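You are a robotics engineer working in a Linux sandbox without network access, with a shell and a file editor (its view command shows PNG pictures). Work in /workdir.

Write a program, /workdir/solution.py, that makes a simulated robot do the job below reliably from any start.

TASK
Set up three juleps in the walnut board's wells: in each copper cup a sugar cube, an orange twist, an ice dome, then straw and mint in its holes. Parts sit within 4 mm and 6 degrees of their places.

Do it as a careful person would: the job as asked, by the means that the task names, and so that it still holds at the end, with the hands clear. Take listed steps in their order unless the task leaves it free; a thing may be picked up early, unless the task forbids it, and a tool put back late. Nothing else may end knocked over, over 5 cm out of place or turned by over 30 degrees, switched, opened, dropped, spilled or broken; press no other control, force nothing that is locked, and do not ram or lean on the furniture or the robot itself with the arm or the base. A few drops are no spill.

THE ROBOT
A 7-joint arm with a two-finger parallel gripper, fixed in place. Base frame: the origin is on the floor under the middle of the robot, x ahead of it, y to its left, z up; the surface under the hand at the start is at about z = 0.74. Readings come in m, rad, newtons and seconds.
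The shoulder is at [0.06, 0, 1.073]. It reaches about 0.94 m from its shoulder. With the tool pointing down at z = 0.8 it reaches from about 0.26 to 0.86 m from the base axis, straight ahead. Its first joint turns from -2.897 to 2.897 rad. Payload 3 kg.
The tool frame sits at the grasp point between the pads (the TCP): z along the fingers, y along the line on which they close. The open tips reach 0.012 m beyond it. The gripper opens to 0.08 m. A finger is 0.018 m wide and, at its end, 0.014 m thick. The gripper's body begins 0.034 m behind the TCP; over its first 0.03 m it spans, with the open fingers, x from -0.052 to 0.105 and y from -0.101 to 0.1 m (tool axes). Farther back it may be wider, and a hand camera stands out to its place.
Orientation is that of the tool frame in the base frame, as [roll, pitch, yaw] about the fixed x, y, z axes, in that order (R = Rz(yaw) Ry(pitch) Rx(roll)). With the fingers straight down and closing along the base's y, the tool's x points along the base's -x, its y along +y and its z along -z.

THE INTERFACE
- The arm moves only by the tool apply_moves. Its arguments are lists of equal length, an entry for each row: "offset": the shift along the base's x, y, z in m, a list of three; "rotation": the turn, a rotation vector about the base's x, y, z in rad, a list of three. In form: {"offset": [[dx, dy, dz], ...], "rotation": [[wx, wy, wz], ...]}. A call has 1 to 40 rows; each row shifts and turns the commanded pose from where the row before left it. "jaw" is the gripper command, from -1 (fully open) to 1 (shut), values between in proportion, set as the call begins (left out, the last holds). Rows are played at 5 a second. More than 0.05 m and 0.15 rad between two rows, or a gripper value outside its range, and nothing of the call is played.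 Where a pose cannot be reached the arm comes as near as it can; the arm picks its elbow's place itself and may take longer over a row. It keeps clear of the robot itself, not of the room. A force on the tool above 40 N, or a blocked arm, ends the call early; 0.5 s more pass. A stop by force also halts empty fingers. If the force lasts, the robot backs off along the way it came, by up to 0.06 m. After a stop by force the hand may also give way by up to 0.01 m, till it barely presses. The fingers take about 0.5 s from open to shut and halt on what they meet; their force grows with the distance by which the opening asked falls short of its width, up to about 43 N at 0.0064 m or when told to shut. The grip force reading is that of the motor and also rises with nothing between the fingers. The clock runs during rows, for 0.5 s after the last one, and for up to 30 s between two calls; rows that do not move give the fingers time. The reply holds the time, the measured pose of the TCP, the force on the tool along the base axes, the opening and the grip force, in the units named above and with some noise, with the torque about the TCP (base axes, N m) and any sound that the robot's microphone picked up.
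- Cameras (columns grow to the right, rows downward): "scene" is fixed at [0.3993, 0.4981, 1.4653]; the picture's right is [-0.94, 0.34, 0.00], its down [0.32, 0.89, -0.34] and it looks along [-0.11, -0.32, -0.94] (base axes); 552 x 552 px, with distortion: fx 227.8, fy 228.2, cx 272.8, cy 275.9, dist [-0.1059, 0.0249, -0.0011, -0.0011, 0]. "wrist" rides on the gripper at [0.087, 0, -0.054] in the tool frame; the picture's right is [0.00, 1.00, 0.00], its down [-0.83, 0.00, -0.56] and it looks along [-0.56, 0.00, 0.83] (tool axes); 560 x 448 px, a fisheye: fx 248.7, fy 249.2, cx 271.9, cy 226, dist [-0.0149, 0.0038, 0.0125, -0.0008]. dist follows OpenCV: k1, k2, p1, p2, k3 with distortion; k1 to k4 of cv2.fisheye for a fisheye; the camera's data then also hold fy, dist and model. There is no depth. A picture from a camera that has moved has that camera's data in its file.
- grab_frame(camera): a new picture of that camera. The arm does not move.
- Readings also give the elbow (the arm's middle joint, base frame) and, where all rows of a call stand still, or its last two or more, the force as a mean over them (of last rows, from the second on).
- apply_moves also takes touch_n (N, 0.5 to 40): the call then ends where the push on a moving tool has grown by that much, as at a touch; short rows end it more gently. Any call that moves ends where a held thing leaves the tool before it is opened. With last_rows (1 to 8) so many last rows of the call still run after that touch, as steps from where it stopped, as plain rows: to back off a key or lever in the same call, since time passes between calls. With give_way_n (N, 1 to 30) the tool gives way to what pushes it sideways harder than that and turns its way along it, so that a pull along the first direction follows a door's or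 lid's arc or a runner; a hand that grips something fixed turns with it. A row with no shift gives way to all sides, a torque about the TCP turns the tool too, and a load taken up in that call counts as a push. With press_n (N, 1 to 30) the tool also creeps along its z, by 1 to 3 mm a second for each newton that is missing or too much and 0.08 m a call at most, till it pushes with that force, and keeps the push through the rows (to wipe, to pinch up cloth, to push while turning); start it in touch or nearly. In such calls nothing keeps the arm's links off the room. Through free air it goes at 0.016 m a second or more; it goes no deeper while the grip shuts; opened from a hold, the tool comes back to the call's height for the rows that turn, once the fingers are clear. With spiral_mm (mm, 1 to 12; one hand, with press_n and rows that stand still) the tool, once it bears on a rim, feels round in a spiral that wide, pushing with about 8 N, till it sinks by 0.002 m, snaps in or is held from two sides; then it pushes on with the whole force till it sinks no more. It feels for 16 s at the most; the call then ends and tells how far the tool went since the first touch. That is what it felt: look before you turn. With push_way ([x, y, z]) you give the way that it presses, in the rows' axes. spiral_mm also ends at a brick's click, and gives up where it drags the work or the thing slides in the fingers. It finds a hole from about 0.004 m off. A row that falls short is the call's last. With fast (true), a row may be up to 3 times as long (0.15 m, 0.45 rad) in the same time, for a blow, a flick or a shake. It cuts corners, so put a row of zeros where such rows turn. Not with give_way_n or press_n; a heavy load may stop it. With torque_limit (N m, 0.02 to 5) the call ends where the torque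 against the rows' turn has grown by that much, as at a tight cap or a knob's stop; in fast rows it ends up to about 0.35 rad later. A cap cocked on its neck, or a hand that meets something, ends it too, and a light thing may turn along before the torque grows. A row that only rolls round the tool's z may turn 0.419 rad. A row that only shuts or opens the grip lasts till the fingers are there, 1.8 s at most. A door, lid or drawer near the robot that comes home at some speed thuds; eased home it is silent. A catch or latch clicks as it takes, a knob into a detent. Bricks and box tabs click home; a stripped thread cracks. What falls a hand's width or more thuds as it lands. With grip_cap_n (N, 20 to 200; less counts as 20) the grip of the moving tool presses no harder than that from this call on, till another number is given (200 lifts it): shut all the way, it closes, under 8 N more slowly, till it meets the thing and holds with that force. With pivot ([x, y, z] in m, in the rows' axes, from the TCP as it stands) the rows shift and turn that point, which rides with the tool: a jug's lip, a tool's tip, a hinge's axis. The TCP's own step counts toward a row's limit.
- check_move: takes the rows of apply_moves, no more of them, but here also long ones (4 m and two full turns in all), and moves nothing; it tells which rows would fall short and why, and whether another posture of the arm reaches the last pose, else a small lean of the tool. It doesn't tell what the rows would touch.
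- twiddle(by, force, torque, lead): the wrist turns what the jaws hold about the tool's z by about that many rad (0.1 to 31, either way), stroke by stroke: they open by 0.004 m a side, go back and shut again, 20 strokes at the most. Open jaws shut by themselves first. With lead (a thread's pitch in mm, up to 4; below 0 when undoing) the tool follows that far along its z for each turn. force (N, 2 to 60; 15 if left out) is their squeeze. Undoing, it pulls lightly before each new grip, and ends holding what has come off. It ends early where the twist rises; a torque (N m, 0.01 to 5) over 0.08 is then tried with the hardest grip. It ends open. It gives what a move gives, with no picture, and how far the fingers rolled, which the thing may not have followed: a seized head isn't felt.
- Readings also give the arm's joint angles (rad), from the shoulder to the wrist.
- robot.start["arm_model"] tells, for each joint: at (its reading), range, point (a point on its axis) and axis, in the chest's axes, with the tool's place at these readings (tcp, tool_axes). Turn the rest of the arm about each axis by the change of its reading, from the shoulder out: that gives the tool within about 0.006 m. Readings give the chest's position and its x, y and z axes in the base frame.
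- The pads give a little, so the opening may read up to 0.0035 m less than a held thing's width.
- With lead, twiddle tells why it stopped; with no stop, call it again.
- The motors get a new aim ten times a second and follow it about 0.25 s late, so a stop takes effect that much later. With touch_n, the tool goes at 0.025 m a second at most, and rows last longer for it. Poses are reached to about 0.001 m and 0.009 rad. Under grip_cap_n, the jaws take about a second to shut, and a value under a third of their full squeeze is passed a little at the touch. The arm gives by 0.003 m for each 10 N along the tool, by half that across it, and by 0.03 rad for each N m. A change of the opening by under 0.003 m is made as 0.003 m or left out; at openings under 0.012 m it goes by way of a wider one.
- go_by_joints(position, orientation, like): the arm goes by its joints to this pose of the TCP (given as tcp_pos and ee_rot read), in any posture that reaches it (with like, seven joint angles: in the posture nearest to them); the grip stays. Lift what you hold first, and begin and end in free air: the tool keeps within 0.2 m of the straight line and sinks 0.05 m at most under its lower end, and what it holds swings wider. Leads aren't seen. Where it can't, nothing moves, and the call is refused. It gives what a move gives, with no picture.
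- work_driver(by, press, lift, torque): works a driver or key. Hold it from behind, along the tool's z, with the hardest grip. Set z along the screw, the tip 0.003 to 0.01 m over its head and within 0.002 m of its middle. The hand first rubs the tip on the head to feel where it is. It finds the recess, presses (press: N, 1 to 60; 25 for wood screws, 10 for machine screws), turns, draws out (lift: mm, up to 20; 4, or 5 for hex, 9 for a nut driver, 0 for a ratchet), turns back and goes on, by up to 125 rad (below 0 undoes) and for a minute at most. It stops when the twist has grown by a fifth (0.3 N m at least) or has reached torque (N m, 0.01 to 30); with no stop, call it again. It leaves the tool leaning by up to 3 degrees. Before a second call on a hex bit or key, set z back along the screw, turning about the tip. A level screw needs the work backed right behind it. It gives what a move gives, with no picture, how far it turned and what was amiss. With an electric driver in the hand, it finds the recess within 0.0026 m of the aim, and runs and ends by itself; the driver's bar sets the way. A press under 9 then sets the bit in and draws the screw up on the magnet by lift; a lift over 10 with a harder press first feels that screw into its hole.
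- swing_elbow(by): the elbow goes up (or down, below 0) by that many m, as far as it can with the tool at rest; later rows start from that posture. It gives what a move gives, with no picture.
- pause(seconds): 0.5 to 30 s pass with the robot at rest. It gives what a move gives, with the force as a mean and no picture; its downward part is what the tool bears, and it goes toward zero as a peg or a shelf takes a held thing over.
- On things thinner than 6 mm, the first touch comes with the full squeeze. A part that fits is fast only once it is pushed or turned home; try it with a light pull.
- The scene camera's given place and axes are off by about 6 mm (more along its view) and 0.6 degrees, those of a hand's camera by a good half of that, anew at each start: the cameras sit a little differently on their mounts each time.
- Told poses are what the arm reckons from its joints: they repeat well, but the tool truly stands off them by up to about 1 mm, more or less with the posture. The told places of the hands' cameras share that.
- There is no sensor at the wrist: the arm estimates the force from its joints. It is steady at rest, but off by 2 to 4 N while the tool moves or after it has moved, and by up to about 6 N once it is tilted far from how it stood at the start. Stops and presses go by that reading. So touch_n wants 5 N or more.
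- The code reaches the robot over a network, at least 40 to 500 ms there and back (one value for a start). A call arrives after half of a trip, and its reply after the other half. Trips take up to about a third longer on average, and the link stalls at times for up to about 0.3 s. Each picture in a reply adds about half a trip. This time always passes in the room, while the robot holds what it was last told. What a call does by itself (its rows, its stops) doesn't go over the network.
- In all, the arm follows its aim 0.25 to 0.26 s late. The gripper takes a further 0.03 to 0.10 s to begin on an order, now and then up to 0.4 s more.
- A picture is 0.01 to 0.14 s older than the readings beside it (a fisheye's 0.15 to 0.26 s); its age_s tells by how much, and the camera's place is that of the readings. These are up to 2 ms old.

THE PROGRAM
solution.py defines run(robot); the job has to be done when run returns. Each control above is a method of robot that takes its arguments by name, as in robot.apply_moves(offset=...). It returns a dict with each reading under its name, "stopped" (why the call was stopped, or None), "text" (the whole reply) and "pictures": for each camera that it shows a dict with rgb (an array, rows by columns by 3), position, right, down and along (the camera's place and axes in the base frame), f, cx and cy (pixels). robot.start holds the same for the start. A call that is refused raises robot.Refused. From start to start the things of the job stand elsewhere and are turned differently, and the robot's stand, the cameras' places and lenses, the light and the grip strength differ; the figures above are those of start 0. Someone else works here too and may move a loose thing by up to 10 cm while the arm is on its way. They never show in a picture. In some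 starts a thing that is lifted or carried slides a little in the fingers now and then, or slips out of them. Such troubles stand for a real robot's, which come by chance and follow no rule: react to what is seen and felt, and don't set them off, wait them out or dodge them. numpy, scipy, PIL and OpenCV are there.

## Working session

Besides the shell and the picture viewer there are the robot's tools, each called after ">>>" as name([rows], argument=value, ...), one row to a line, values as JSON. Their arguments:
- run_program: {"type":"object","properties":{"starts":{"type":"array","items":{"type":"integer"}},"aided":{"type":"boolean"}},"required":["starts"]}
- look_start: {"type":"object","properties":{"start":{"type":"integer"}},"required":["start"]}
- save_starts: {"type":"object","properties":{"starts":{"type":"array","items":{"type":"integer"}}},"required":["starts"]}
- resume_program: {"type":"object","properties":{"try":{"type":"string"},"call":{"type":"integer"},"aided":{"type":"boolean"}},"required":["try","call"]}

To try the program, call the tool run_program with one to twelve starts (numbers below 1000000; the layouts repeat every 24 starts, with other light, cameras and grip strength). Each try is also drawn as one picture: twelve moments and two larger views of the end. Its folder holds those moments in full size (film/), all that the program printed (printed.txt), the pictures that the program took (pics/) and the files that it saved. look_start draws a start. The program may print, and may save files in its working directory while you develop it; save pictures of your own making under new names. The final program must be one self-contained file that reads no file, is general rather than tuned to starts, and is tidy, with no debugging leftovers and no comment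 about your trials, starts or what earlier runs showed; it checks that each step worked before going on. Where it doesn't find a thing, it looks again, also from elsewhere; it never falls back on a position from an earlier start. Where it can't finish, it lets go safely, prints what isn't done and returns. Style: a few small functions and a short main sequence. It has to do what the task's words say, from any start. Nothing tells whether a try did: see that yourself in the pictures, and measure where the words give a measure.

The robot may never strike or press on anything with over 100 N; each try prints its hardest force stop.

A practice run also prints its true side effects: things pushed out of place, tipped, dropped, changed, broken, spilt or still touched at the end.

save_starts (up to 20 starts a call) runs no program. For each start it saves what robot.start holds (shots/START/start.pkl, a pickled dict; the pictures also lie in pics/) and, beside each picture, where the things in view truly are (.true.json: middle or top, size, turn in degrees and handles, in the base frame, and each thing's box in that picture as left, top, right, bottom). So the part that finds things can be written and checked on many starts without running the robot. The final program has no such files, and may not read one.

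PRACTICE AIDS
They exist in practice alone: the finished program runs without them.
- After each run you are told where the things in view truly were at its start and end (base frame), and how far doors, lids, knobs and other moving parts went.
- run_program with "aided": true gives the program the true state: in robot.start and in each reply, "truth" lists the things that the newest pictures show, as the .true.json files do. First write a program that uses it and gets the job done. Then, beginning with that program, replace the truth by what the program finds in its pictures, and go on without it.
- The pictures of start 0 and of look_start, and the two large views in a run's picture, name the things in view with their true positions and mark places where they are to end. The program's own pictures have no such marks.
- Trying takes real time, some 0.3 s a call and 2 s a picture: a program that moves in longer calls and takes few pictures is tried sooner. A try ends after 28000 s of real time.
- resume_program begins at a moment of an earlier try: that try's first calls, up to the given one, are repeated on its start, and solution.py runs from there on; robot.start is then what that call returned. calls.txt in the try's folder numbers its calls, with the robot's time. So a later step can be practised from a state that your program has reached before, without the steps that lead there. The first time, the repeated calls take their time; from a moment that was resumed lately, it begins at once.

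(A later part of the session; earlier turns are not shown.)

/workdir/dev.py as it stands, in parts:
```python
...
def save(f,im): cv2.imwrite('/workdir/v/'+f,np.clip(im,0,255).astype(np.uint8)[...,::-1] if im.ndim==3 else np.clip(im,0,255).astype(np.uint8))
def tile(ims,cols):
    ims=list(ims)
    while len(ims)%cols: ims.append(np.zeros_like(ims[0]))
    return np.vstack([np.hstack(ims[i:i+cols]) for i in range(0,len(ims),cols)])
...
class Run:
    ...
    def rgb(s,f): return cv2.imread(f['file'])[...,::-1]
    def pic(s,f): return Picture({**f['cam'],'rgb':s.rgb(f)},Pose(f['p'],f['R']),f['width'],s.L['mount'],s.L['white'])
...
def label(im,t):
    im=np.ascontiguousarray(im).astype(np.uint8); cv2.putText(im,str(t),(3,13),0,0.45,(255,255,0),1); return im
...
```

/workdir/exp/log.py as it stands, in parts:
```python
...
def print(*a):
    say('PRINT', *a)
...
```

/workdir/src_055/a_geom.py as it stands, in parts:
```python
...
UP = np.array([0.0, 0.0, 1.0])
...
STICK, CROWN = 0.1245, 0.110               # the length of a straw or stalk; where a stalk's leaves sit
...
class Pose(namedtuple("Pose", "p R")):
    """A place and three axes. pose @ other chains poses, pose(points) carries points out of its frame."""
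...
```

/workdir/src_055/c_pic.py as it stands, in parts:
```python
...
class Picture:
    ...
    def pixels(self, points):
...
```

```bash
cd /workdir && cat src/f_stick.py src/h_plan.py
```

```text
# ------------------------------------------------------------------ finding straws and stalks

def leaf(picture):
    return ramp(np.minimum(-1.5 * picture.red - 0.6 * picture.blue, -0.9 * picture.blue + 0.05), 0.08, 0.32)


def soot(picture):
    return ramp(picture.light, -0.5, -1.15) * ramp(picture.red, 0.3, 0.15)


def thin(layer):
    """What is left of a layer without its broad patches."""
    return cv2.morphologyEx(layer, cv2.MORPH_TOPHAT, cv2.getStructuringElement(cv2.MORPH_ELLIPSE, (19, 19)))


def agreed_points(pictures, layers, middle, reach):
    """Points in the room on which the marked pixels of several pictures agree."""
    rng, cloud, levels = np.random.default_rng(0), [], COUNTER + np.arange(0.001, 0.14, 0.002)
    wide = [cv2.dilate(layer, np.ones((2, 2))) for layer in layers]
    for picture, layer in zip(pictures, layers):
        smooth = cv2.GaussianBlur(layer, (0, 0), 1.5)
        crest = (smooth >= cv2.dilate(smooth, np.ones((1, 3)))) | (smooth >= cv2.dilate(smooth, np.ones((3, 1))))
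        pixels = np.argwhere(crest & (layer > 0.5) & (picture.free > 0))[:, ::-1]
        if len(pixels):
            ground = picture.on_level(pixels, COUNTER + 0.03)
            pixels = pixels[np.maximum(np.abs(ground - middle)[:, :2].max(1) - reach,
                                       np.linalg.norm(ground - picture.place, axis=1) - 0.5) < 0.03]
        if len(pixels):
            pixels = rng.permutation(pixels)[:700]
            rays = picture.rays(pixels)[:, None]
            points = picture.place + rays * (levels[:, None] - picture.place[2]) / rays[..., 2:]
            others = [k for k, other in enumerate(pictures) if other is not picture]
            support = blend([pictures[k] for k in others], [wide[k] for k in others], points)
            cloud.append(points[np.arange(len(points)), support.argmax(1)][support.max(1) > 0.45])
    return np.vstack(cloud + [np.zeros((0, 3))])


def straight_runs(cloud, most=8):
    """Stretches of a stick's length that a cloud covers well, as their middle and direction."""
    rng, runs, cloud = np.random.default_rng(0), [], thinned(cloud, 0.002)
    while len(cloud) > 10 and len(runs) < most:
        best = (0, None)
        for a in cloud[rng.integers(len(cloud), size=150)]:
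            near = cloud[np.linalg.norm(cloud - a, axis=1) < 0.1] - a
            ways = unit(rng.permutation(near[np.linalg.norm(near, axis=1) > 0.03])[:30])
            along = ways @ near.T
            close = (near ** 2).sum(1) - along ** 2 < 0.0025 ** 2
            for k in np.argsort(-close.sum(1))[:6]:
                covered = len(np.unique(np.round(along[k, close[k]] / 0.004)))
                if covered > best[0]:
                    best = (covered, near[close[k]] + a)
        if best[0] < 9:
            break
        middle = best[1].mean(0)
        way = np.linalg.svd(best[1] - middle, full_matrices=False)[2][0]
        runs.append((middle, way))
        along = (cloud - middle) @ way
        cloud = cloud[(np.linalg.norm(cloud - middle - np.outer(along, way), axis=1) > 0.007) | (abs(along) > 0.1)]
    return runs


def fit_line(pictures, layers, start, end, radius):
    """Fits a stretch of a stick to the stripes that it makes in the pictures; tells the share that was met."""
    share = 0.0
    for reach in (0.005, 0.003):
        way, steps = unit(end - start), np.linspace(0, 1, 24)[:, None]
        points, span, marks = start + steps * (end - start), np.arange(-40, 41) * (reach + 2 * radius) / 40, []
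        stripe = np.where(np.abs(span) < radius, 1.0, -1.0)[np.abs(span) < 2 * radius]
        for picture, layer in zip(pictures, layers):
            across = unit(np.cross(way, points - picture.place))
            pixels, weight = picture.view_of(points[:, None] + span[:, None] * across[:, None])
            slant = np.linalg.norm(np.cross(way, unit(points - picture.place)), axis=1)
            match = ndimage.correlate1d(picture.at(layer, pixels), 2 * stripe / len(stripe), mode="nearest")
            match[:, np.abs(span) > reach] = -1.0
            crest = np.maximum(match - 0.7 * match.max(1, keepdims=True), 0.0) + 1e-9
            spot = points + across * (crest @ span / crest.sum(1))[:, None]
            normal = unit(np.cross(way, spot - picture.place))
            marks.append(np.c_[steps, normal, (normal * spot).sum(1), weight.min(1) * slant ** 2, match.max(1)])
        marks = np.vstack(marks)
        step, normal, level = marks[:, :1], marks[:, 1:4], marks[:, 4]
        weight, clear = marks[:, 5] / (marks[:, 5].max() + 1e-9), ramp(marks[:, 6], 0.15, 0.45)
        rows = np.c_[(1 - step) * normal, step * normal]
        ends = prior = np.r_[start, end]
        for _ in range(8):
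            gap = (rows @ ends - level) / 0.0006
            trust = weight * clear / (1 + gap ** 2)
            ends = prior + np.linalg.solve((rows.T * trust) @ rows + 0.01 * np.eye(6), (rows.T * trust) @ (level - rows @ prior))
        start, end = ends[:3], ends[3:]
        share = (weight * clear * (np.abs(gap) < 2)).sum() / (weight.sum() + 1e-9)
    return start, end, share


def line_end(pictures, layers, guess, way, reach):
    """Where a stripe that runs along way stops, near the guess, and how sharply."""
    span = np.arange(-reach, reach, 0.0004)
    profile = blend(pictures, layers, guess + np.outer(span, way))
    drop = -ndimage.gaussian_filter1d(profile, 5.0, order=1, mode="nearest")
    return guess + span[drop.argmax()] * way, drop.max() * 12.5


def fit_mint(pictures, middle, way):
    """The stalk whose stem runs through middle."""
    layers, span = [leaf(p) for p in pictures], np.arange(-0.11, 0.11, 0.002)
    line = middle + np.outer(span, way)
    green = [ramp(-1.5 * p.red - 0.6 * p.blue, 0.12, 0.3) for p in pictures]
    bulk = ndimage.gaussian_filter1d(blend(pictures, green, line[:, None] + ring_round(way, 0.007)).mean(1), 2.5)
    core, options = blend(pictures, layers, line), []
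    for side in (1, -1):
        behind = side * (span[:, None] - span)
        stem = (behind > 0.015) & (behind < CROWN)
        score = np.minimum(bulk, 0.6) + 0.2 * bulk + (stem * (core - bulk)).sum(1) / 47
        options.append((score.max(), side, score.argmax()))
    _, side, at = max(options)
    low, high, share = fit_line(pictures, layers, line[at] - 0.1 * side * way, line[at] - 0.022 * side * way, STEM_RADIUS)
    way = unit(high - low)
    foot, sharp = line_end(pictures, layers, low - 0.011 * way, -way, 0.008)
    if sharp < 0.3:
        foot = low + (0.1 - CROWN) * way
    grounded = min(foot[2], (foot + CROWN * way)[2] - 0.012) < COUNTER + 0.03
    return Part(MINT, foot, bearing(way), way, quality=share * (bulk[at] > 0.3) * grounded)


def find_mint(pictures, middle, reach):
    cloud = agreed_points(pictures, [thin(leaf(p)) for p in pictures], middle, reach + 0.06)
    return sure([fit_mint(pictures, *run) for run in straight_runs(cloud)], 0.42)


def fit_straw(pictures, middle, way):
    """The straw that runs through middle, measured from its upper end."""
    layers, way = [soot(p) for p in pictures], way * np.sign(way[2] + 1e-9)
    low, high, _ = fit_line(pictures, layers, middle - 0.025 * way, middle + 0.025 * way, STRAW_RADIUS)
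    way = unit(high - low)
    line = (low + high) / 2 + np.outer(np.arange(-0.02, 0.11, 0.002), way)
    stripe = blend(pictures, layers, line) - blend(pictures, layers, line[:, None] + ring_round(way, 0.009)).mean(1)
    top = line[np.argmax(np.cumsum(stripe - 0.25))]
    low, high, share = fit_line(pictures, layers, top - 0.08 * way, top - 0.008 * way, STRAW_RADIUS)
    way = unit(high - low)
    top, _ = line_end(pictures, layers, high + 0.008 * way, way, 0.012)
    foot = top - STICK * way
    if way[2] > 0.95 and abs(foot[2] - COUNTER - 0.012) < 0.014:
        return Part(STRAW, foot + (COUNTER + 0.006 - foot[2]) * way, way=way, quality=share)
    return Part(STRAW, foot, way=way, quality=0.0)


def find_straws(pictures, middle, reach):
    cloud = agreed_points(pictures, [thin(soot(p)) for p in pictures], middle, reach)
    return sure([fit_straw(pictures, *run) for run in straight_runs(cloud[cloud[:, 2] > COUNTER + 0.04], 12)], 0.6)


def stain(kind, picture):
    return leaf(picture) if kind is MINT else soot(picture)


def fit_planted(kind, pictures, seat):
    """The straw or stalk that stands in a dome's hole."""
    layers = [stain(kind, picture) for picture in pictures]
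    rises = np.linspace(0.006, 0.034 if kind is MINT else 0.062, 8)[:, None]
    trials = np.stack(np.meshgrid(*[np.linspace(-1, 1, count) for count in (7, 7, 1, 13, 13, 1)]), -1).reshape(-1, 1, 6)
    lines = seat + HOLE_DEPTH * UP + trials[..., :3] * [0.0045, 0.0045, 0] + rises * (UP + trials[..., 3:] * [0.16, 0.16, 0])
    line = lines[blend(pictures, [cv2.GaussianBlur(layer, (0, 0), 2) for layer in layers], lines).mean(1).argmax()]
    low, high, share = fit_line(pictures, layers, line[0], line[-1], kind.outline[0][1])
    way = unit(high - low)
    return Part(kind, low + way * (seat[2] - low[2]) / way[2], way=way, quality=share)


def fit_held(picture, kind, pose):
    """The straw or stalk that hangs from the fingers about at this pose, measured by its free end."""
    layers, radius = [stain(kind, picture)], kind.outline[0][1]
    length = pose.inverse()(picture.tool.p)[2]
    low, high, share = fit_line([picture], layers, pose(0.008 * UP), pose((length - 0.03) * UP), radius)
    way = unit(high - low)
    end, sharp = line_end([picture], layers, low - 0.008 * way, -way, 0.025)
    lens = picture.place + radius * unit(np.cross(way, np.cross(end - picture.place, way)))
    top, ray = high + 0.03 * way - lens, unit(end - picture.place)
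    foot = lens + ray * (ray @ top + np.sqrt(max((ray @ top) ** 2 - top @ top + length ** 2, 0.0)))
    return hung(kind, pose, foot, lens + top, share * (sharp > 0.3))


def still_shows(picture, part):
    """Tells whether a picture from just over a part shows it where it is thought to be."""
    kind = part.kind
    if kind in (STRAW, MINT):
        line = part.pose(np.outer(np.linspace(0.06, 0.115, 12), UP))
        return blend([picture], [cv2.dilate(stain(kind, picture), np.ones((7, 7)))], line).mean() > 0.5
    if part.way[2] < 0.9:
        return True
    seen, least = {CUP: lambda: (fit_cup([picture], part.pose(CUP_HEIGHT * UP)), 0.55),
                   DOME: lambda: (fit_dome([picture], part.pose(HOLE_HEIGHT * UP), part.yaw), 0.6),
                   CUBE: lambda: (fit_cube([picture], part.pose(CUBE_SIDE * UP)), 0.6),
                   TWIST: lambda: (fit_twist([picture], part.pose(TWIST_TOP * UP)), 0.35)}[kind]()
    return seen.quality > least and apart(seen.foot, part.foot) < 0.004


FINDERS = {BOARD.name: find_boards, CUP.name: find_cups, CUBE.name: find_cubes, TWIST.name: find_twists,
           DOME.name: find_domes, STRAW.name: find_straws, MINT.name: find_mint}


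def find(kind, pictures, middle, reach, **where):
    """The things of a kind that the pictures show within reach of a place, the best seen first."""
    return [part for part in FINDERS[kind.name](pictures, middle, reach, **where) if apart(part.middle, middle) < reach]


# ------------------------------------------------------------------ choosing a grip

def tips(pose):
    """The corners of the fingertips, seen along the line on which they close."""
    return pose([[-PAD[0], 0, FINGERTIP], [PAD[0], 0, FINGERTIP]])


def grasp_on(kind, tilt, yaw):
    """The tool's pose in a part's frame. Leaves, and things taken aslant, are held nearer to the fingertips."""
    if kind in (CUBE, TWIST):
        return Pose((kind.grip - PAD[2] + (0.004 if kind is CUBE else 0.008) * abs(tilt)) * UP, facing(yaw, tilt)).backed(PAD[2])
    return Pose(kind.grip * UP, facing(yaw, tilt)).backed(0.004 * (kind is MINT or abs(tilt) > 0.5))


def girth(part, tool):
    """How wide a part is between the pads of a tool at this pose. A stalk's crown is a little flattened."""
    return part.kind.width * (1 - 0.2 * (part.kind is MINT) * (part.way @ tool.R[:, 1]) ** 2)


def crown_grasps(stalk):
    """Tool poses that take a lying stalk by its leaves from any side, with the fingers beside its stem,
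    each with a cost for how near to the pads' edges it holds them."""
    crown, options = stalk.pose(CROWN * UP), []
    for yaw, tilt, roll in product(ALL_ROUND, np.outer([1, -1], [0.04, 0.12, 0.2, 0.32, 0.5, 0.75]).flat, (0.0, 0.2, -0.2)):
        R = facing(yaw, tilt) @ turn([roll, 0.0, 0.0])
        if stalk.way @ R[:, 2] < -0.8:
            continue
        stem = np.outer(np.linspace(-0.06, -0.01, 26), stalk.way @ R)
        stem = stem[np.abs(stem[:, 1]) > 0.012]
        for aside, depth in product((0.0, 0.005, -0.005, 0.0085, -0.0085), (0.001, 0.0065, 0.01, 0.014)):
            pose = Pose(crown - R @ [aside, 0.0, depth], R)
            beside = np.maximum(np.abs(stem[:, 0] + aside) - PAD[0], stem[:, 2] + depth - FINGERTIP)
            if (beside[np.abs(stem[:, 1]) < 0.036] > STEM_RADIUS + 0.0007).all():
                options.append((pose, 0.5 * abs(roll) + 80 * abs(aside) + 100 * depth + 3 * (abs(aside) + depth > 0.0135)))
    return options


def parting(kind):
    """The opening that lets go of a part."""
    return kind.opening if kind in (CUP, DOME, MINT) else kind.width + 0.005


def release_pose(kind, seat, grasp):
    """The tool's pose for letting go of a part over its seat, the fingertips just clear of the cup or the straw."""
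    pose = seat @ grasp
    if kind in (CUP, STRAW) or (kind is MINT and abs(pose.R[:, 0] @ seat.R[:, 0]) > 0.99):
        return pose
    top = seat.p[2] + (STICK + 0.003 if kind is MINT else CUP_HEIGHT - kind.seat[2] + 0.0015)
    return pose.shifted(UP * (top - tips(pose)[:, 2].min()))


def clear_of_counter(pose, opening):
    """The tool's pose, raised if the hand would touch the counter at this opening."""
    return pose.shifted(UP * max(COUNTER + 0.002 - pose(hand_skin(opening))[:, 2].min(), 0.0))


def sight_line(grasp):
    """Points between the camera and the foot of a held stick, in the tool frame."""
    return np.linspace(LENS, grasp.inverse()(0.03 * UP), 40)[:-4]


class Planner:
    """Weighs tool poses by the room round the hand and by the arm's reach."""
    LIMIT = 11.0

    def __init__(self, joints, relief):
        self.joints, self.relief, self.shunned = joints, relief, []

    def cost(self, pose, hand):
        lean = np.arccos(np.clip(-pose.R[2, 2], -1, 1))
        if lean > 1.55:
            return np.inf
        failed = sum(np.linalg.norm(pose.p - other.p) < 0.012 and np.abs(pose.R - other.R).max() < 0.4
                     for other in self.shunned)
        return max(self.relief.fine(pose(hand)), self.relief.fine(pose.backed(0.04)(hand))) + 0.3 * lean ** 2 + 3 * failed

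    def strain(self, pose, rise):
        """The cost of reaching a pose, and the same pose this much higher, with the arm."""
        postures = []
        for near in (pose, pose.backed(0.03), pose.shifted(rise * UP)):
            postures.append(self.joints.solve(near))
            if postures[-1] is None:
                return np.inf
        forearm = self.joints.forearm(postures[0])
        return self.relief.fine(forearm) + 0.3 * self.relief.fine(forearm - 0.03 * UP) + self.joints.unease(postures[0])

    def costs(self, poses, hand, rise=0.025):
        """The cost of each pose; those out of reach, and those much worse than the best, count as impossible."""
        costs, best = np.array([self.cost(pose, hand) for pose in poses]), np.inf
        for k in np.argsort(costs):
            costs[k] += self.strain(poses[k], rise) if costs[k] < min(self.LIMIT, best + 4) else np.inf
            best = min(best, costs[k])
        return np.where(costs < self.LIMIT, costs, np.inf)

    def best(self, options, opening):
        """The least cost among poses that each bring a cost of their own, and the pose that has it."""
        hand, best = hand_skin(opening), (np.inf, None)
        for pose, cost in sorted(options, key=lambda option: option[1]):
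            for weigh in (lambda: self.cost(pose, hand), lambda: self.strain(pose, 0.02)):
                cost += weigh() if cost < min(best[0], self.LIMIT) else np.inf
            if cost < min(best[0], self.LIMIT):
                best = (cost, pose)
        return best

    def grasp(self, part, seat, at_pick, at_seat):
        """The cost of the best way to take a part to its seat, the grasp, and the seat's turn that goes with it,
        given what else stands about at either end."""
        kind, best = part.kind, (np.inf, None, 0.0)
        yaws, rise = np.array(kind.sides), 0.07 if kind in (DOME, STRAW, MINT) else 0.025
        spin = np.abs(wrap(yaws[:, None] - yaws))
        alike = np.abs(wrap(spin, 2 * np.pi / kind.turns)) < 1e-6
        turning = np.where(alike, 0.0 if kind.turns == ROUND else 0.3 * (spin > 0.1), np.inf)
        picking, seating = self.among(at_pick), self.among(at_seat)
        for rank, tilt in enumerate(kind.tilts):
            grasps = [grasp_on(kind, tilt, yaw) for yaw in yaws]
            slant = 0.15 * rank + 1.5 * (kind in (CUBE, TWIST) and rank > 0)
            if slant < best[0]:
                pick = picking.costs([part.pose @ grasp for grasp in grasps], hand_skin(kind.opening)) + slant
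                if pick.min() < best[0]:
                    hand = np.vstack([hand_skin(parting(kind))] + [sight_line(grasps[0])] * (kind is MINT))
                    total = pick[:, None] + turning + seating.costs([release_pose(kind, seat, g) for g in grasps], hand, rise)
                    i, j = np.unravel_index(total.argmin(), total.shape)
                    best = min(best, (total[i, j], grasps[i], yaws[j] - yaws[i]), key=lambda option: option[0])
        return best

    def stirring(self, seat, tilt):
        """The least cost of stirring round a seat with a stalk that is held at this tilt, and the tool's axes for it."""
        grasps = [grasp_on(MINT, tilt, yaw) for yaw in ALL_ROUND]
        roaming = np.vstack([hand_skin(MINT.width) + way @ grasps[0].R for way in 0.016 * circle(4)])
        costs = self.costs([seat @ grasp for grasp in grasps], roaming, 0.11)
        return costs.min(), seat.R @ grasps[costs.argmin()].R

    def poker(self, stalk, seat):
        """The cost of the best way to take a stalk and stir round a seat with it, the grasp, and the tool's axes there."""
        best = (np.inf, None, None)
        for tilt in (0.75, 0.62, 0.9, 1.1):
            grasps = [grasp_on(MINT, tilt, yaw) for yaw in ALL_ROUND]
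            pick = self.costs([stalk.pose @ grasp for grasp in grasps], hand_skin(MINT.opening)) + tilt
            if pick.min() < best[0]:
                work, axes = self.stirring(seat, tilt)
                best = min(best, (pick.min() + work, grasps[pick.argmin()], axes), key=lambda option: option[0])
        return best

    def raking(self, stalk):
        """The cost and the way of a thin tip that takes a lying stalk to where its leaves are easy to grip.
        The tip pushes it backward by its head, or rolls it round its foot by its neck."""
        start = Pose(at_height(stalk.foot, 0.0), turn(bearing(stalk.way) * UP))
        lying, bends = start.inverse() @ stalk.pose, np.array([0.35, 0.7, 1.1])
        body, head, neck = lying(skin(MINT, 0.003)), lying(STICK * UP) - 0.01 * UP, lying(0.085 * UP) - 0.006 * UP
        grips = [(start.inverse() @ pose, cost) for pose, cost in crown_grasps(stalk) if cost < 0.8][::7]
        fouled, best = self.relief.fouls(start(body)), (np.inf, [])
        for touch, gap, moves in ((head, [0.0045, 0, 0], product((0.04, 0.08), (0, *bends[:2], *-bends[:2]))),
                                  (neck, [0, -0.008, 0], product([0], bends)), (neck, [0, 0.008, 0], product([0], -bends))):
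            work = self.stirring(Pose(start(touch + gap), np.eye(3)), 0.75)[0]
            for back, angle in moves:
                frames = [start @ Pose(-share * back * heading(share * angle / 2), turn(share * angle * UP))
                          for share in np.linspace(0, 1, 7)]
                way = [start(touch + gap)] + [frame(touch) for frame in frames]
                cost = (0.5 * (work + self.relief.fine(np.array(way))) + 10 * back * abs(angle)
                        + 10 * (max(self.relief.fouls(frame(body)) for frame in frames) - fouled)
                        + 5 * np.mean(~self.relief.counter[self.relief.cells(frames[-1](body))]))
                if cost < best[0]:
                    grip = self.best([(frames[-1] @ pose, own) for pose, own in grips], MINT.opening)[0]
                    best = min(best, (cost + min(grip, self.LIMIT), way), key=lambda option: option[0])
        return best

    def among(self, parts):
        """A planner for which these parts stand about."""
        planner = copy(self)
        planner.relief = copy(self.relief).stand(parts)
        return planner
```

```bash
cd /workdir && cat t146.py t147.py; cat dev.py; cat exp/log.py; cat src/c_pic.py
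```

```text
from dev import *
ims=[]
for n,a,b,k in (('055_start75',900,925,6),('055_start119',1916,1940,6),('055_start119',2195,2213,6)):
    r=Run(n)
    fs=[f for f in r.F if a<=f['call']<=b][:k]
    for f in fs:
        ims.append(label(cv2.resize(r.rgb(f)[:, 56:504],(280,280),interpolation=cv2.INTER_AREA),'%d %s'%(f['call'],f['tag'][-14:])))
    while len(ims)%6: ims.append(ims[-1]*0)
save('a.png',tile(ims,6))
r=Run('055_start75')
for i in range(897,924):
    c=r.L['calls'][i]
    if c['tcp_pos']: print(i,c['tag'],c['tcp_pos'],c['contact_force'],c['grip_width'],c['finger_force'],c['stopped'],c['sound'])
r=Run('055_start119')
for i in range(1912,1935):
    c=r.L['calls'][i]
    if c['tcp_pos']: print(i,c['tag'],c['tcp_pos'],c['contact_force'],c['grip_width'],c['finger_force'],c['stopped'],c['sound'])
from dev import *
for d in sorted(glob.glob('/workdir/runs/05[15]_start*')):
    n=os.path.basename(d); r=Run(n); F=r.F; C=r.L['calls']
    for i,f in enumerate(F[:-2]):
        if f['tag'].endswith('thread_in') and f['load']=='straw' and 'put_back' not in f['tag']:
            m=F[i-1]; g=next(x for x in F[i::-1] if x['tag'].endswith('fetch') and x['load'])
            h0,h1=Pose(*g['held']),Pose(*f['held'])
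            tool=Pose(f['p'],f['R']); q=tool@h1; mid=q(STICK/2*UP)
            ts=[t for t in f['truth'] if t['name'].endswith('straw') and np.linalg.norm(np.array(t['centre'])-mid)<0.03]
            back=-unit(at_height(f['R'][:,0],0)); A=np.array([back,np.cross(UP,back),UP])
            stop=any(c['stopped'] for c in C[f['call']:F[i+1]['call']])
            nxt=F[i+2]; ok='again' if nxt['load'] else 'rel'
            # hole as this picture sees it
            p=r.pic(f); seat=Pose(*r.L['seats'][('straw',f['step'][1])]) if ('straw',f['step'][1]) in r.L['seats'] else None
            dome=fit_dome([p],seat(np.array([-HOLE_OFFSET,0,HOLE_DEPTH])),bearing(seat.R[:,0])) if seat else None
            print(n,f['call'],'tilt %.1f'%np.arccos(-f['R'][2,2]),'moved',(A@f['R']@(h1.p-h0.p)*1e3).round(1),'true',(A@(np.array(ts[0]['centre'])-mid)*1e3).round(1) if ts else '-', 'f %.1f'%np.mean([c['finger_force'] for c in C[g['call']:f['call']] if c['finger_force']]),'STOP' if stop else '',ok,
                  'along board %.1f'%(back@seat.R[:,0]) if seat else '')
import glob,pickle,time,sys
exec(''.join(open(f).read() for f in sorted(glob.glob('/workdir/src/*.py'))))
COUNTER=0.74
def loadset(s,mount=None):
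    d=pickle.load(open(f'/workdir/data/s{s}.pkl','rb'))
    if mount is None:
        try: mount=pickle.load(open('/workdir/data/mounts.pkl','rb'))[s]
        except Exception: mount=np.zeros(6)
    white=white_of([v['pic'] for v in d['views']])
    P=[Picture(v['pic'],Pose(v['p'],v['R']),v['width'],mount,white) for v in d['views']]
    return P,d
def truth(d,name): return [t for t in d['truth'] if name in t['name']]
def save(f,im): cv2.imwrite('/workdir/v/'+f,np.clip(im,0,255).astype(np.uint8)[...,::-1] if im.ndim==3 else np.clip(im,0,255).astype(np.uint8))
def tile(ims,cols):
    ims=list(ims)
    while len(ims)%cols: ims.append(np.zeros_like(ims[0]))
    return np.vstack([np.hstack(ims[i:i+cols]) for i in range(0,len(ims),cols)])
np.set_printoptions(linewidth=170,suppress=True,precision=2)
class Run:
    def __init__(s,name):
        s.dir=glob.glob(f'/workdir/runs/{name}*')[0] if '_' not in name else '/workdir/runs/'+name
        s.L=pickle.load(open(s.dir+'/log.pkl','rb')); s.F=s.L['frames']
        names=sorted(glob.glob(s.dir+'/pics/*_wrist.png'),key=lambda n:int(n.split('/')[-1].split('_')[0]))[1:]
        for f,n in zip(s.F,names): f['file']=n
    def rgb(s,f): return cv2.imread(f['file'])[...,::-1]
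    def pic(s,f): return Picture({**f['cam'],'rgb':s.rgb(f)},Pose(f['p'],f['R']),f['width'],s.L['mount'],s.L['white'])
    def sel(s,tag=None,kind=None,well=None): return [f for f in s.F if (tag is None or f['tag']==tag) and (kind is None or f['step'] and kind in f['step'][0]) and (well is None or f['step'] and f['step'][1]==well)]
def label(im,t):
    im=np.ascontiguousarray(im).astype(np.uint8); cv2.putText(im,str(t),(3,13),0,0.45,(255,255,0),1); return im
NM={'cup':CUP,'cube':CUBE,'twist':TWIST,'dome':DOME,'straw':STRAW,'mint':MINT,'board':BOARD}
def true_part(t):
    k=next((k for n,k in NM.items() if n in t['name'] and 'block' not in t['name']),None)
    if k is None: return None
    return Part(k,np.array(t['centre'])-UP*(k.outline[-1][0]/2 if k.outline else 0.011),np.radians(t['yaw']))
def relief_of(r):
    rel=Relief.__new__(Relief); rel.grid=Grid(r.L['middle'],0.8,0.002); rel.fixed=r.L['fixed']; return rel
import os
def scene(s):
    f=f'/workdir/data/scene{s}.pkl'
    if os.path.exists(f): d=pickle.load(open(f,'rb'))
    else:
        r=Run(sorted(os.path.basename(os.path.dirname(x)) for x in glob.glob(f'/workdir/runs/*_start{s}/log.pkl'))[-1])
        P=[r.pic(f) for f in r.F if not f['step']][-31:]; o,n=r.L['middle'],r.L['far']; mid=o-0.1*heading(n)-0.03*heading(n+np.pi/2)
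        parts=[(k.name,f.pose.p,f.pose.R) for k in KINDS for f in find(k,P,mid,0.45)[:3]]
        d=dict(o=o,n=n,parts=parts,points=surfaces(P),plain=plain_marble(P,o),start=r.L['start']); pickle.dump(d,open(f,'wb'))
    parts=[]
    for name,p,R in d['parts']:
        q=Part([k for k in KINDS if k.name==name][0],p); q.pose=Pose(p,R); parts.append(q)
    return d,parts
ALL=[72,73,74,3,100,101,102,103,104,105,106,107,108,109,110,111,16,17,18,19,20,21,22,23]
def sweep_of(s):
    d,parts=scene(s); r=Run(os.path.basename(d['run'])); r.L['mount']=d['mount']
    return [r.pic(f) for f in r.F if f['tag']=='survey'][-31:]
def ortho(P,mid,far,reach,cell,z=COUNTER+0.01):
    n=int(reach/cell); v,u=np.mgrid[-n:n,-n:n]*cell
    pts=np.float32(at_height(mid,z)+u[...,None]*heading(far-np.pi/2)-v[...,None]*heading(far))
    tot=w=0
    for p in P:
        px,wt=p.view_of(pts); wt=(wt/20)**6
        tot=tot+p.at(np.float32(p.rgb),px)*wt[...,None]; w=w+wt
    return tot/(w[...,None]+1e-20)


# ---------------------------------------------------------------- development log
import pickle, sys, traceback, time
np.set_printoptions(linewidth=200, suppress=True, precision=1)
LOG = dict(frames=[], events=[], calls=[], tag=[], truth={})
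_out = open('log.txt', 'w')
def say(*a):
    _print('%4d %6.1f' % (len(LOG['calls']), LOG['calls'][-1]['time_s'] if LOG['calls'] else 0), *a, file=_out, flush=True)
_print = print
def print(*a):
    say('PRINT', *a)
NAMES = {'copper cup': 'cup', 'sugar cube': 'cube', 'orange twist': 'twist', 'ice dome': 'dome', 'straw': 'straw', 'mint stalk': 'mint', 'walnut board': 'board'}
def true_of(part, at=None):
    at = part.middle if at is None else at
    T = [t for t in LOG.get('T', []) if NAMES[part.kind.name] in t['name'] and 'block' not in t['name']]
    return min(T, key=lambda t: np.linalg.norm(t['centre'] - at), default=None)
def versus(part):
    t = true_of(part)
    if t is None: return 'no truth'
    return 'true-est %s yaw %.0f tilt %d' % ((t['centre'] - part.middle) * 1e3, np.degrees(wrap(np.radians(t['yaw']) - part.yaw, 2 * np.pi / part.kind.turns)), t['tilt'])
class Spy:
    def __init__(s, robot): s.r = robot; s.start = robot.start; s.Refused = robot.Refused
    def __getattr__(s, name):
        f = getattr(s.r, name)
        def call(**k):
            r = f(**k)
            LOG['calls'].append({**{q: r.get(q) for q in ('time_s', 'tcp_pos', 'ee_rot', 'contact_force', 'grip_width', 'finger_force', 'stopped', 'joint angles', 'sound')}, 'name': name, 'tag': '/'.join(LOG['tag'])})
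            if r.get('time_s') is None: LOG['calls'][-1]['time_s'] = LOG['calls'][-2]['time_s']
            if name == 'grab_frame': LOG['T'] = r.get('truth', [])
            if r.get('stopped'): say('STOP', '/'.join(LOG['tag']), r['stopped'][:150], r.get('contact_force'), r.get('tcp_pos'))
            if name not in ('grab_frame', 'apply_moves'): say('CALL', name, r['text'][:100].replace('\n', ' '))
            elif 'short' in r['text']: say('SHORT', '/'.join(LOG['tag']), r['text'][:160].replace('\n', ' '))
            if r.get('sound'): say('SOUND', r['sound'])
            return r
        return call
def traced(name, after=None, owner=None):
    f = getattr(owner, name) if owner else globals()[name]
    def g(*a, **k):
        LOG['tag'].append(name)
        try: r = f(*a, **k)
        finally: LOG['tag'].pop()
        if after: after(r, *a, **k)
        return r
    setattr(owner, name, g) if owner else globals().__setitem__(name, g)
def _frame(r, hand):
    rec = dict(call=len(LOG['calls']), p=hand.pose.p, R=hand.pose.R, width=hand.width, tag='/'.join(LOG['tag']), truth=LOG['T'], step=LOG.get('step'),
               load=hand.load and hand.load.kind.name, held=hand.load and tuple(hand.held), cam={k: v for k, v in r[0].items() if k != 'rgb'})
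    LOG['frames'].append(rec); LOG['mount'], LOG['white'] = hand.mount, hand.white
    if hand.load:
        q = Part(hand.load.kind, [0, 0, 0]); q.pose = hand.pose @ hand.held; t = true_of(q)
        if t: say('   held', rec['tag'], 'off', (t['centre'] - q.middle) @ hand.pose.R * 1e3, 'tilt %d/%.0f' % (t['tilt'], np.degrees(np.arccos(min(q.way[2], 1)))), 'yaw %.0f' % np.degrees(wrap(np.radians(t['yaw']) - q.yaw, 2 * np.pi / q.kind.turns)), 'w %.1f f %.1f' % (hand.width * 1e3, hand.squeeze), 'level', turn_vector(q.pose.R @ turn(-q.yaw * UP))[:2] * 1e3 if q.way[2] > 0.99 else '')
def _inspect(r, counter, kind, well):
    seat = counter.place(kind, well); q = Part(kind, seat.p, bearing(seat.R[:, 0]))
    say('   inspect', kind.name, well, 'TRUE vs seat:', versus(q), '| seen', r and ('foot %s mid %s yaw %.1f tilt %.1f q %.2f' % ((r.foot - seat.p) @ seat.R * 1e3, (r.middle - q.middle) @ seat.R * 1e3, np.degrees(wrap(r.yaw - q.yaw, 2 * np.pi / kind.turns)), np.degrees(np.arccos(r.way[2])), r.quality)))
    LOG['events'].append(('inspect', len(LOG['frames']), kind.name, well, tuple(seat), true_of(q)))
def _survey(c, hand):
    say('survey mount', hand.mount * 1e3, [(NAMES[k.name], sum(p.kind is k for p in c.loose)) for k in KINDS[1:]], 'board %.0f' % np.degrees(wrap(c.board.yaw - c.far + np.pi / 2)))
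    LOG['counter'] = c
traced('frame', _frame, Hand)
traced('survey', _survey)
traced('inspect', _inspect)
traced('look_closely', lambda r, c, part, *a: say('   close', versus(part)))
traced('plan', lambda r, c, part, *a, **k: len(a) > 2 or say('   plan', part.middle * 1e3, '%.1f' % r[0], '' if r[1] is None else 'tilt %.2f' % np.arccos(-r[1].R[2, 2])), Counter)
traced('look_about', lambda r, c, kinds, spot: say('   about', [p.middle * 1e3 for p in c.loose if p.kind in kinds]), Counter)
traced('still_shows', lambda r, *a: r or say('   NOT THERE'))
traced('fit_held_cup', lambda r, pic, pose: say('   fit_cup q %.2f' % r.quality, 'moved', (r.foot - pose.p) @ pic.tool.R * 1e3, versus(r)))
def _level(r, h, axes): say('   level', (h.pose.R[:, 2] - axes[:, 2]) * 1e3, (told_axes(LOG['frames'][-1]['cam']).T @ tool_from_camera(h.sights)[0])[:, 2] * 1e3 - axes[:, 2] * 1e3)
traced('level', _level, Hand)
traced('settle', lambda r, h, goal, *a: say('   settle', (goal.p - (h.pose @ h.held).p)[:2] * 1e3), Hand)
traced('pinch_lightly', lambda r, h, *a: say('   pinch', r, h.width, h.squeeze), Hand)
traced('grip', None, Hand)
traced('fit_held', lambda r, pic, kind, pose: say('   fit_held q %.2f' % r.quality, 'moved', (r.foot - pose.p) @ pic.tool.R * 1e3, versus(r)))
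traced('choose', lambda r, c, o, part: say('   choose', part.middle * 1e3, '%.1f' % r[0], r[1] and r[1].inverse()(CROWN * UP) * 1e3), Counter)
traced('lay_out', lambda r, *a: say('   laid out'))
for _n in ('take', 'fetch', 'set_cup', 'set_dome', 'drop_in', 'thread_in', 'stand_up', 'recover', 'measure_load', 'put_back', 'reseat', 'set_down'): traced(_n)
_fit = fit
def fit(counter, kind, well, least=0.0):
    LOG['step'] = (kind.name, well); say('FIT', 'again' if least else '', kind.name, well); return _fit(counter, kind, well, least)
_run = run
def run(robot):
    t = time.time()
    try: _run(Spy(robot))
    except Exception: say(traceback.format_exc()); _print('CRASH')
    say('END real %.0f' % (time.time() - t))
    c = LOG.pop('counter', None)
    if c: LOG.update(middle=c.middle, far=c.far, fixed=c.hand.relief.fixed, counter_map=c.hand.relief.counter, seats={(k.name, w): tuple(c.seat(k, w)) for k in KINDS[1:] for w in range(3) if c.host(k, w)})
    LOG['sights'] = c and c.hand.sights
    LOG['start'] = {k: v for k, v in robot.start.items() if k != 'pictures'}
    pickle.dump(LOG, open('log.pkl', 'wb'))
traced('fit_well', lambda r, pic, seat: say('   well', ((r.p - seat.p) @ pic.tool.R * 1e3)[:2]))
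traced('edge_in', lambda r, *a: r or say('   CAUGHT'))
traced('feel_in', lambda r, *a: r or say('   CAUGHT'))

def _contents(r, c, well, pictures):
    fl = c.floor(well)
    for p in r:
        pl = c.place(p.kind, well)
        say('   see', p.kind.name, 'q %.2f' % p.quality, versus(p), 'err', (p.foot - pl.p) @ pl.R[:, :2] * 1e3, '%.1f' % np.degrees(wrap(p.yaw - bearing(pl.R[:, 0]), 2 * np.pi / p.kind.turns)), 'lens', fl.inverse()(pictures[-1].place) * 1e3)
    LOG['events'].append(('see', len(LOG['frames']), len(pictures), tuple(fl), [(p.kind.name, tuple(p.pose), p.quality) for p in r], [t for t in LOG['T'] if apart(t['centre'], fl.p) < 0.03]))
traced('contents', _contents, Counter)
def _poke(r, hand, axes, floor, s, e):
    X = lambda z: '-' if z is None else '%.1f,%.1f' % (z.real * 1e3, z.imag * 1e3)
    say('   poke', X(s), X(e), 'did', X(r[0]), X(r[1]))
    LOG['events'].append(('poke', len(LOG['frames']), s, e, r, tuple(floor)))
traced('learn', lambda r, n, *a: say('   learn %.1f,%.1f +-%.1f' % (n.offsets.mean().real * 1e3, n.offsets.mean().imag * 1e3, n.offsets.std() * 1e3)), Nudger)
traced('unwind', lambda r, h, *a: say('   UNWIND'), Hand)
traced('poke', _poke)
traced('poker', lambda r, pl, stalk, seat: say('   poker', stalk.middle * 1e3, '%.1f' % r[0]), Planner)
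traced('nudge')
traced('rake', lambda r, c, stalk: say('   RAKED', stalk.middle * 1e3))
traced('raking', lambda r, pl, stalk: say('   raking', stalk.middle * 1e3, '%.1f' % r[0], r[1] and (r[1][-1] - r[1][0]) * 1e3), Planner)
traced('follow_board', lambda r, c: say('   board', versus(c.board)), Counter)


# ------------------------------------------------------------------ pictures

def told_axes(data):
    """A camera's right, down and along, as rows."""
    return Rotation.from_matrix([data["right"], data["down"], data["along"]]).as_matrix()


class Picture:
    """A picture of the hand camera, with the mapping between its pixels and the room."""

    def __init__(self, data, tool, width, mount, white):
        self.rgb, white = np.asarray(data["rgb"], np.uint8), np.float32(white)
        tones = np.log(cv2.GaussianBlur(np.float32(self.rgb), (0, 0), 0.6) / white + 0.04)
        self.layers = np.float16([(self.rgb / white).mean(2), tones.mean(2),
                                  tones[..., 0] - tones[..., 1], tones[..., 2] - tones[..., 1]])
        self.tool, self.width = tool, width
        self.told_place, self.told_axes = np.array(data["position"], float), told_axes(data)
        self.K = np.array([[data["f"], 0, data["cx"]], [0, data["fy"], data["cy"]], [0, 0, 1.0]])
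        self.dist = np.array(data["dist"], float)
        self.remount(mount)
        self.free = self.free_pixels()

    gray = property(lambda self: np.float32(self.layers[0]))
    light = property(lambda self: np.float32(self.layers[1]))
    red = property(lambda self: np.float32(self.layers[2]))
    blue = property(lambda self: np.float32(self.layers[3]))

    def remount(self, mount):
        """Applies the camera's measured offset from its told place: a turn and a shift in its own axes."""
        self.axes = turn(mount[:3]) @ self.told_axes
        self.place = self.told_place + mount[3:] @ self.told_axes

    def pixels(self, points):
        v = (np.asarray(points, np.float32) - np.float32(self.place)) @ np.float32(self.axes.T)
        r = np.hypot(v[..., 0], v[..., 1]) + 1e-9
        a = np.arctan2(r, v[..., 2])
        a2, k = a * a, np.float32(self.dist)
        scale = a * (1 + a2 * (k[0] + a2 * (k[1] + a2 * (k[2] + a2 * k[3])))) / r
        scale = np.where(a < 1.4, scale, 10 / r)
        return v[..., :2] * scale[..., None] * np.float32(self.K.diagonal()[:2]) + np.float32(self.K[:2, 2])

    def own_rays(self, pixels):
        flat = cv2.fisheye.undistortPoints(np.array(pixels, float).reshape(-1, 1, 2), self.K, self.dist)
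        return unit(np.c_[flat.reshape(-1, 2), np.ones(len(flat))]).reshape(np.shape(pixels)[:-1] + (3,))

    def rays(self, pixels):
        return self.own_rays(pixels) @ self.axes

    def on_level(self, pixels, z):
        rays = self.rays(pixels)
        return self.place + rays * (z - self.place[2]) / np.minimum(rays[..., 2:], -1e-3)

    def cover(self, mask, points):
        """Clears the pixels behind a convex body."""
        outline = cv2.convexHull(np.round(self.pixels(np.asarray(points))).astype(np.int32))
        cv2.fillConvexPoly(mask, outline, 0)

    def free_pixels(self):
        """The pixels that show the room: inside the lens circle and not hidden by the hand."""
        rows, columns = np.indices(self.rgb.shape[:2])
        radius = np.hypot(columns - self.K[0, 2], rows - self.K[1, 2])
        mask = (radius < 1.08 * self.K[0, 0]).astype(np.uint8)
        edge = self.pixels(self.tool([[0.021, y, -0.030] for y in np.linspace(-0.14, 0.14, 29)]))
        mask[rows > np.interp(columns, edge[:, 0], edge[:, 1])] = 0
        for side in (-1, 1):
            for part in ([(0.014, -0.002, 0.016), (-0.012, -0.002, 0.018)],
                         [(-0.004, -0.002, 0.016), (-0.024, 0.002, 0.028), (-0.036, 0.002, 0.028)]):
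                self.cover(mask, self.tool([[x, side * (self.width / 2 + y), z] for z, *ys in part
                                                 for y in ys for x in (-0.012, 0.012)]))
        mask[[0, -1]] = mask[:, [0, -1]] = 0
        return mask

    def view_of(self, points):
        """Where the points show, and how much this picture counts there."""
        pixels, offset = self.pixels(points), np.float32(self.place) - np.asarray(points, np.float32)
        square = (offset ** 2).sum(-1)
        return pixels, self.at(self.free, pixels) * np.maximum(offset[..., 2], 0.0) ** 2 / square ** 2

    @staticmethod
    def at(image, pixels):
        flat = pixels.reshape(-1, 2).astype(np.float32)
        padded = np.resize(flat, (-(-len(flat) // 256), 256, 2))
        values = cv2.remap(image, padded, None, cv2.INTER_LINEAR)
        return values.reshape((-1,) + image.shape[2:])[:len(flat)].reshape(pixels.shape[:-1] + image.shape[2:])


class Grid:
    """Square cells over a patch of the counter."""

    def __init__(self, middle, reach, cell):
        self.cell = cell
        self.size = 2 * int(round(reach / cell)) + 1
        self.corner = np.array(middle[:2]) - cell * (self.size // 2)

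    def points(self, z):
        rows, columns = np.indices((self.size, self.size))
        return np.float32(self.place(np.stack([columns, rows], -1), z))

    def place(self, cells, z):
        flat = self.corner + np.asarray(cells) * self.cell
        return np.concatenate([flat, np.broadcast_to(z, flat.shape[:-1])[..., None]], -1)

    def cells(self, points):
        return (np.asarray(points)[..., :2] - self.corner) / self.cell

    def round(self, middle, radius):
        """Tells which cells lie near a place."""
        return np.float32(np.linalg.norm(self.points(0.0)[..., :2] - middle[:2], axis=-1) < radius)

    def mean(self, image, inside, reach, yaw=0.0):
        """The mean of an image round each cell, over the offsets x, y (turned by yaw) where inside(x, y) holds."""
        count = int(reach / self.cell) + 1
        y, x = np.mgrid[-count:count + 1, -count:count + 1] * self.cell
        mask = inside(np.cos(yaw) * x + np.sin(yaw) * y, np.cos(yaw) * y - np.sin(yaw) * x).astype(np.float32)
        return cv2.filter2D(image, -1, mask / mask.sum())

    def ring(self, image, inner, outer):
        return self.mean(image, lambda x, y: (np.hypot(x, y) >= inner) & (np.hypot(x, y) <= outer), outer)

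    def box(self, image, yaw, length, width):
        return self.mean(image, lambda x, y: (abs(x) <= length) & (abs(y) <= width), np.hypot(length, width), yaw)

    def best(self, score, yaws, z):
        """The top value, place and yaw of a score that depends on a yaw."""
        (_, top, _, cell), yaw = max(((cv2.minMaxLoc(score(yaw)), yaw) for yaw in yaws), key=lambda found: found[0][1])
        return top, self.place(cell, z), yaw

    def peaks(self, score, least, spacing, z, most=12):
        """The places of a score's local maxima, the highest first."""
        top = ndimage.maximum_filter(score, int(2 * spacing / self.cell) + 1)
        cells = np.argwhere((score >= top) & (score > least))
        places = []
        for cell in cells[np.argsort(-score[tuple(cells.T)])][:20 * most]:
            if all(apart(self.place(cell[::-1], z), other) > spacing for other in places):
                places.append(self.place(cell[::-1], z))
        return places[:most]


def blend(pictures, layers, points):
    """The mean over the pictures of what their layers show at the points."""
    total = weights = 0.0
    for picture, layer in zip(pictures, layers):
        pixels, weight = picture.view_of(points)
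        weight = weight[..., None] if layer.ndim == 3 else weight
        total, weights = total + picture.at(layer, pixels) * weight, weights + weight
    return np.float32(total / (weights + 1e-3))
```

```bash
cd /workdir && cat > t148.py <<'E'
from dev import *
ims=[]
for d in sorted(glob.glob('/workdir/runs/055_start*')):
    n=os.path.basename(d); r=Run(n); F=r.F
    fs=[f for f in F if f['tag'].endswith('measure_load') and f['load']=='straw'][:2]
    for f in fs:
        p=r.pic(f); tool=p.tool; q=tool@Pose(*f['held'])
        c=p.pixels(tool.p).astype(int)
        im=cv2.resize(r.rgb(f)[c[1]-50:c[1]+70,c[0]-25:c[0]+25],None,fx=3,fy=3,interpolation=cv2.INTER_CUBIC)
        im=np.ascontiguousarray(np.clip(255*(im/255.)**0.6,0,255).astype(np.uint8))
        e=(p.pixels(q(STICK*UP))-[c[0]-25,c[1]-50])*3+1
        cv2.line(im,(0,int(e[1])),(20,int(e[1])),(255,0,0),1)
        ims.append(label(im,'%s %.1f'%(n[9:],np.arccos(-f['R'][2,2]))))
save('a.png',tile(ims[:20],10))
E
python3 t148.py
```

```text
(no output)
```

View /workdir/v/a.png

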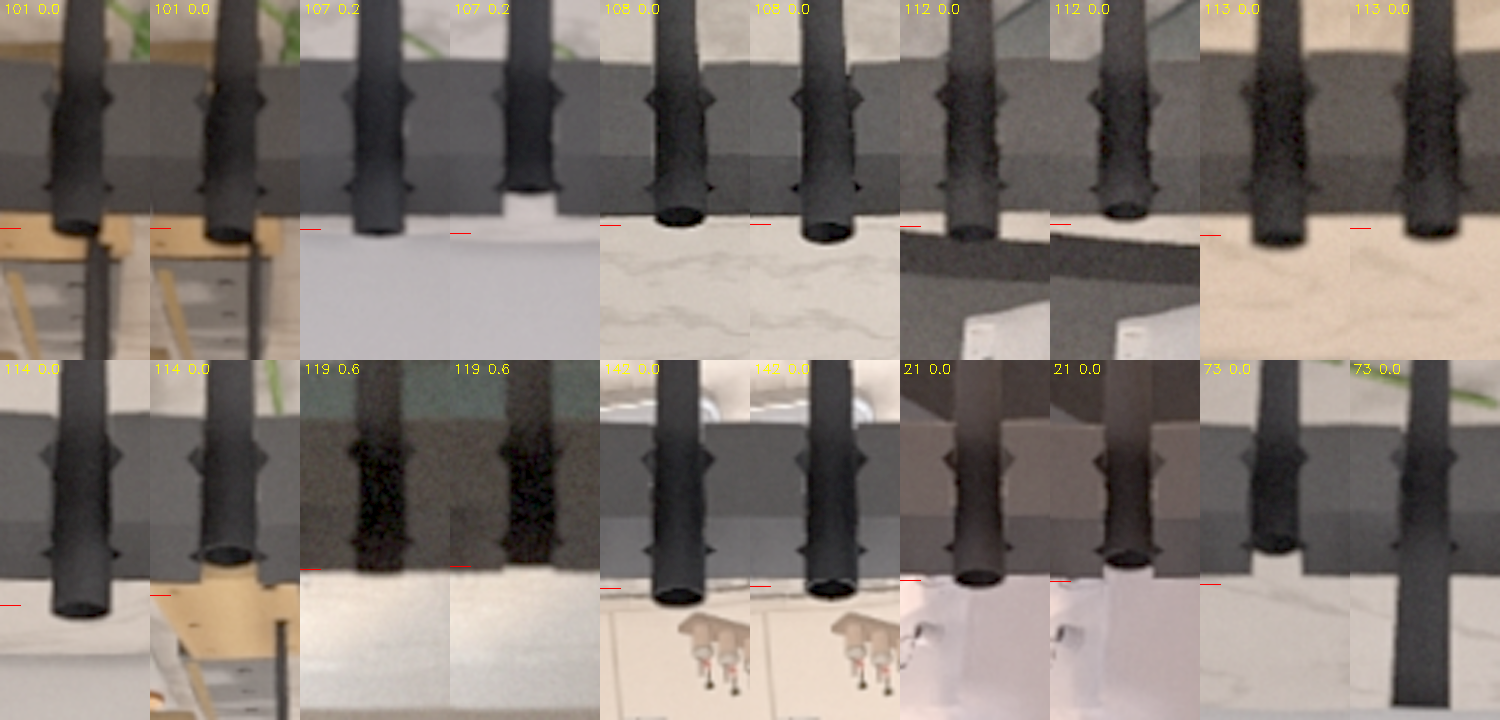

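```bash
cd /workdir && cat > t149.py <<'E'
from dev import *
ims=[]
for d in sorted(glob.glob('/workdir/runs/055_start*')):
    n=os.path.basename(d); r=Run(n); F=r.F
    fs=[i for i,f in enumerate(F) if f['tag'].endswith('thread_in') and f['load']=='straw'][:1]
    for i in fs:
      for f in F[i:i+2]:
        p=r.pic(f); tool=p.tool; q=tool@Pose(*f['held'])
        c=p.pixels(q.p).astype(int)
        im=cv2.resize(r.rgb(f)[c[1]-40:c[1]+50,c[0]-30:c[0]+30],None,fx=3,fy=3,interpolation=cv2.INTER_CUBIC)
        ims.append(label(im,'%s %.1f'%(n[9:],np.arccos(-f['R'][2,2]))))
save('a.png',tile(ims[:24],8))
print(F[5]['truth'][:2])
E
python3 t149.py; grep -n "def hung" -A12 src/*.py
```

```text
[{'name': 'walnut serving board', 'centre': [0.522, 0.43, 0.751], 'size': [0.27, 0.095, 0.022], 'yaw': -46.0, 'tilt': 0, 'foot_top_z': [0.74, 0.762]}, {'name': 'copper julep cup', 'centre': [0.37, 0.58, 0.787], 'size': [0.06, 0.06, 0.095], 'yaw': 157.0, 'tilt': 0, 'foot_top_z': [0.74, 0.835]}]
src/e_find.py:139:def hung(kind, pose, foot, upper, quality=1.0):
src/e_find.py-140-    """A part turned from a pose, no more than it takes to have its axis run from foot through upper."""
src/e_find.py-141-    part = Part(kind, foot, quality=quality)
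src/e_find.py-142-    part.pose = Pose(foot, turn(swing(pose.R[:, 2], upper - foot)) @ pose.R)
src/e_find.py-143-    return part
src/e_find.py-144-
src/e_find.py-145-
src/e_find.py-146-def fit_dome(pictures, middle, yaw):
src/e_find.py-147-    ways, side = np.tile(circle(20), (2, 1)), np.repeat([-1.0, 1.0], 20)
src/e_find.py-148-    slope = np.outer(0.45 * side * ways[:, 0], UP)
src/e_find.py-149-
src/e_find.py-150-    def outline(f):
src/e_find.py-151-        points = np.outer(side * HOLE_OFFSET, [1, 0, 0]) + (ways - slope) * f[4]
```

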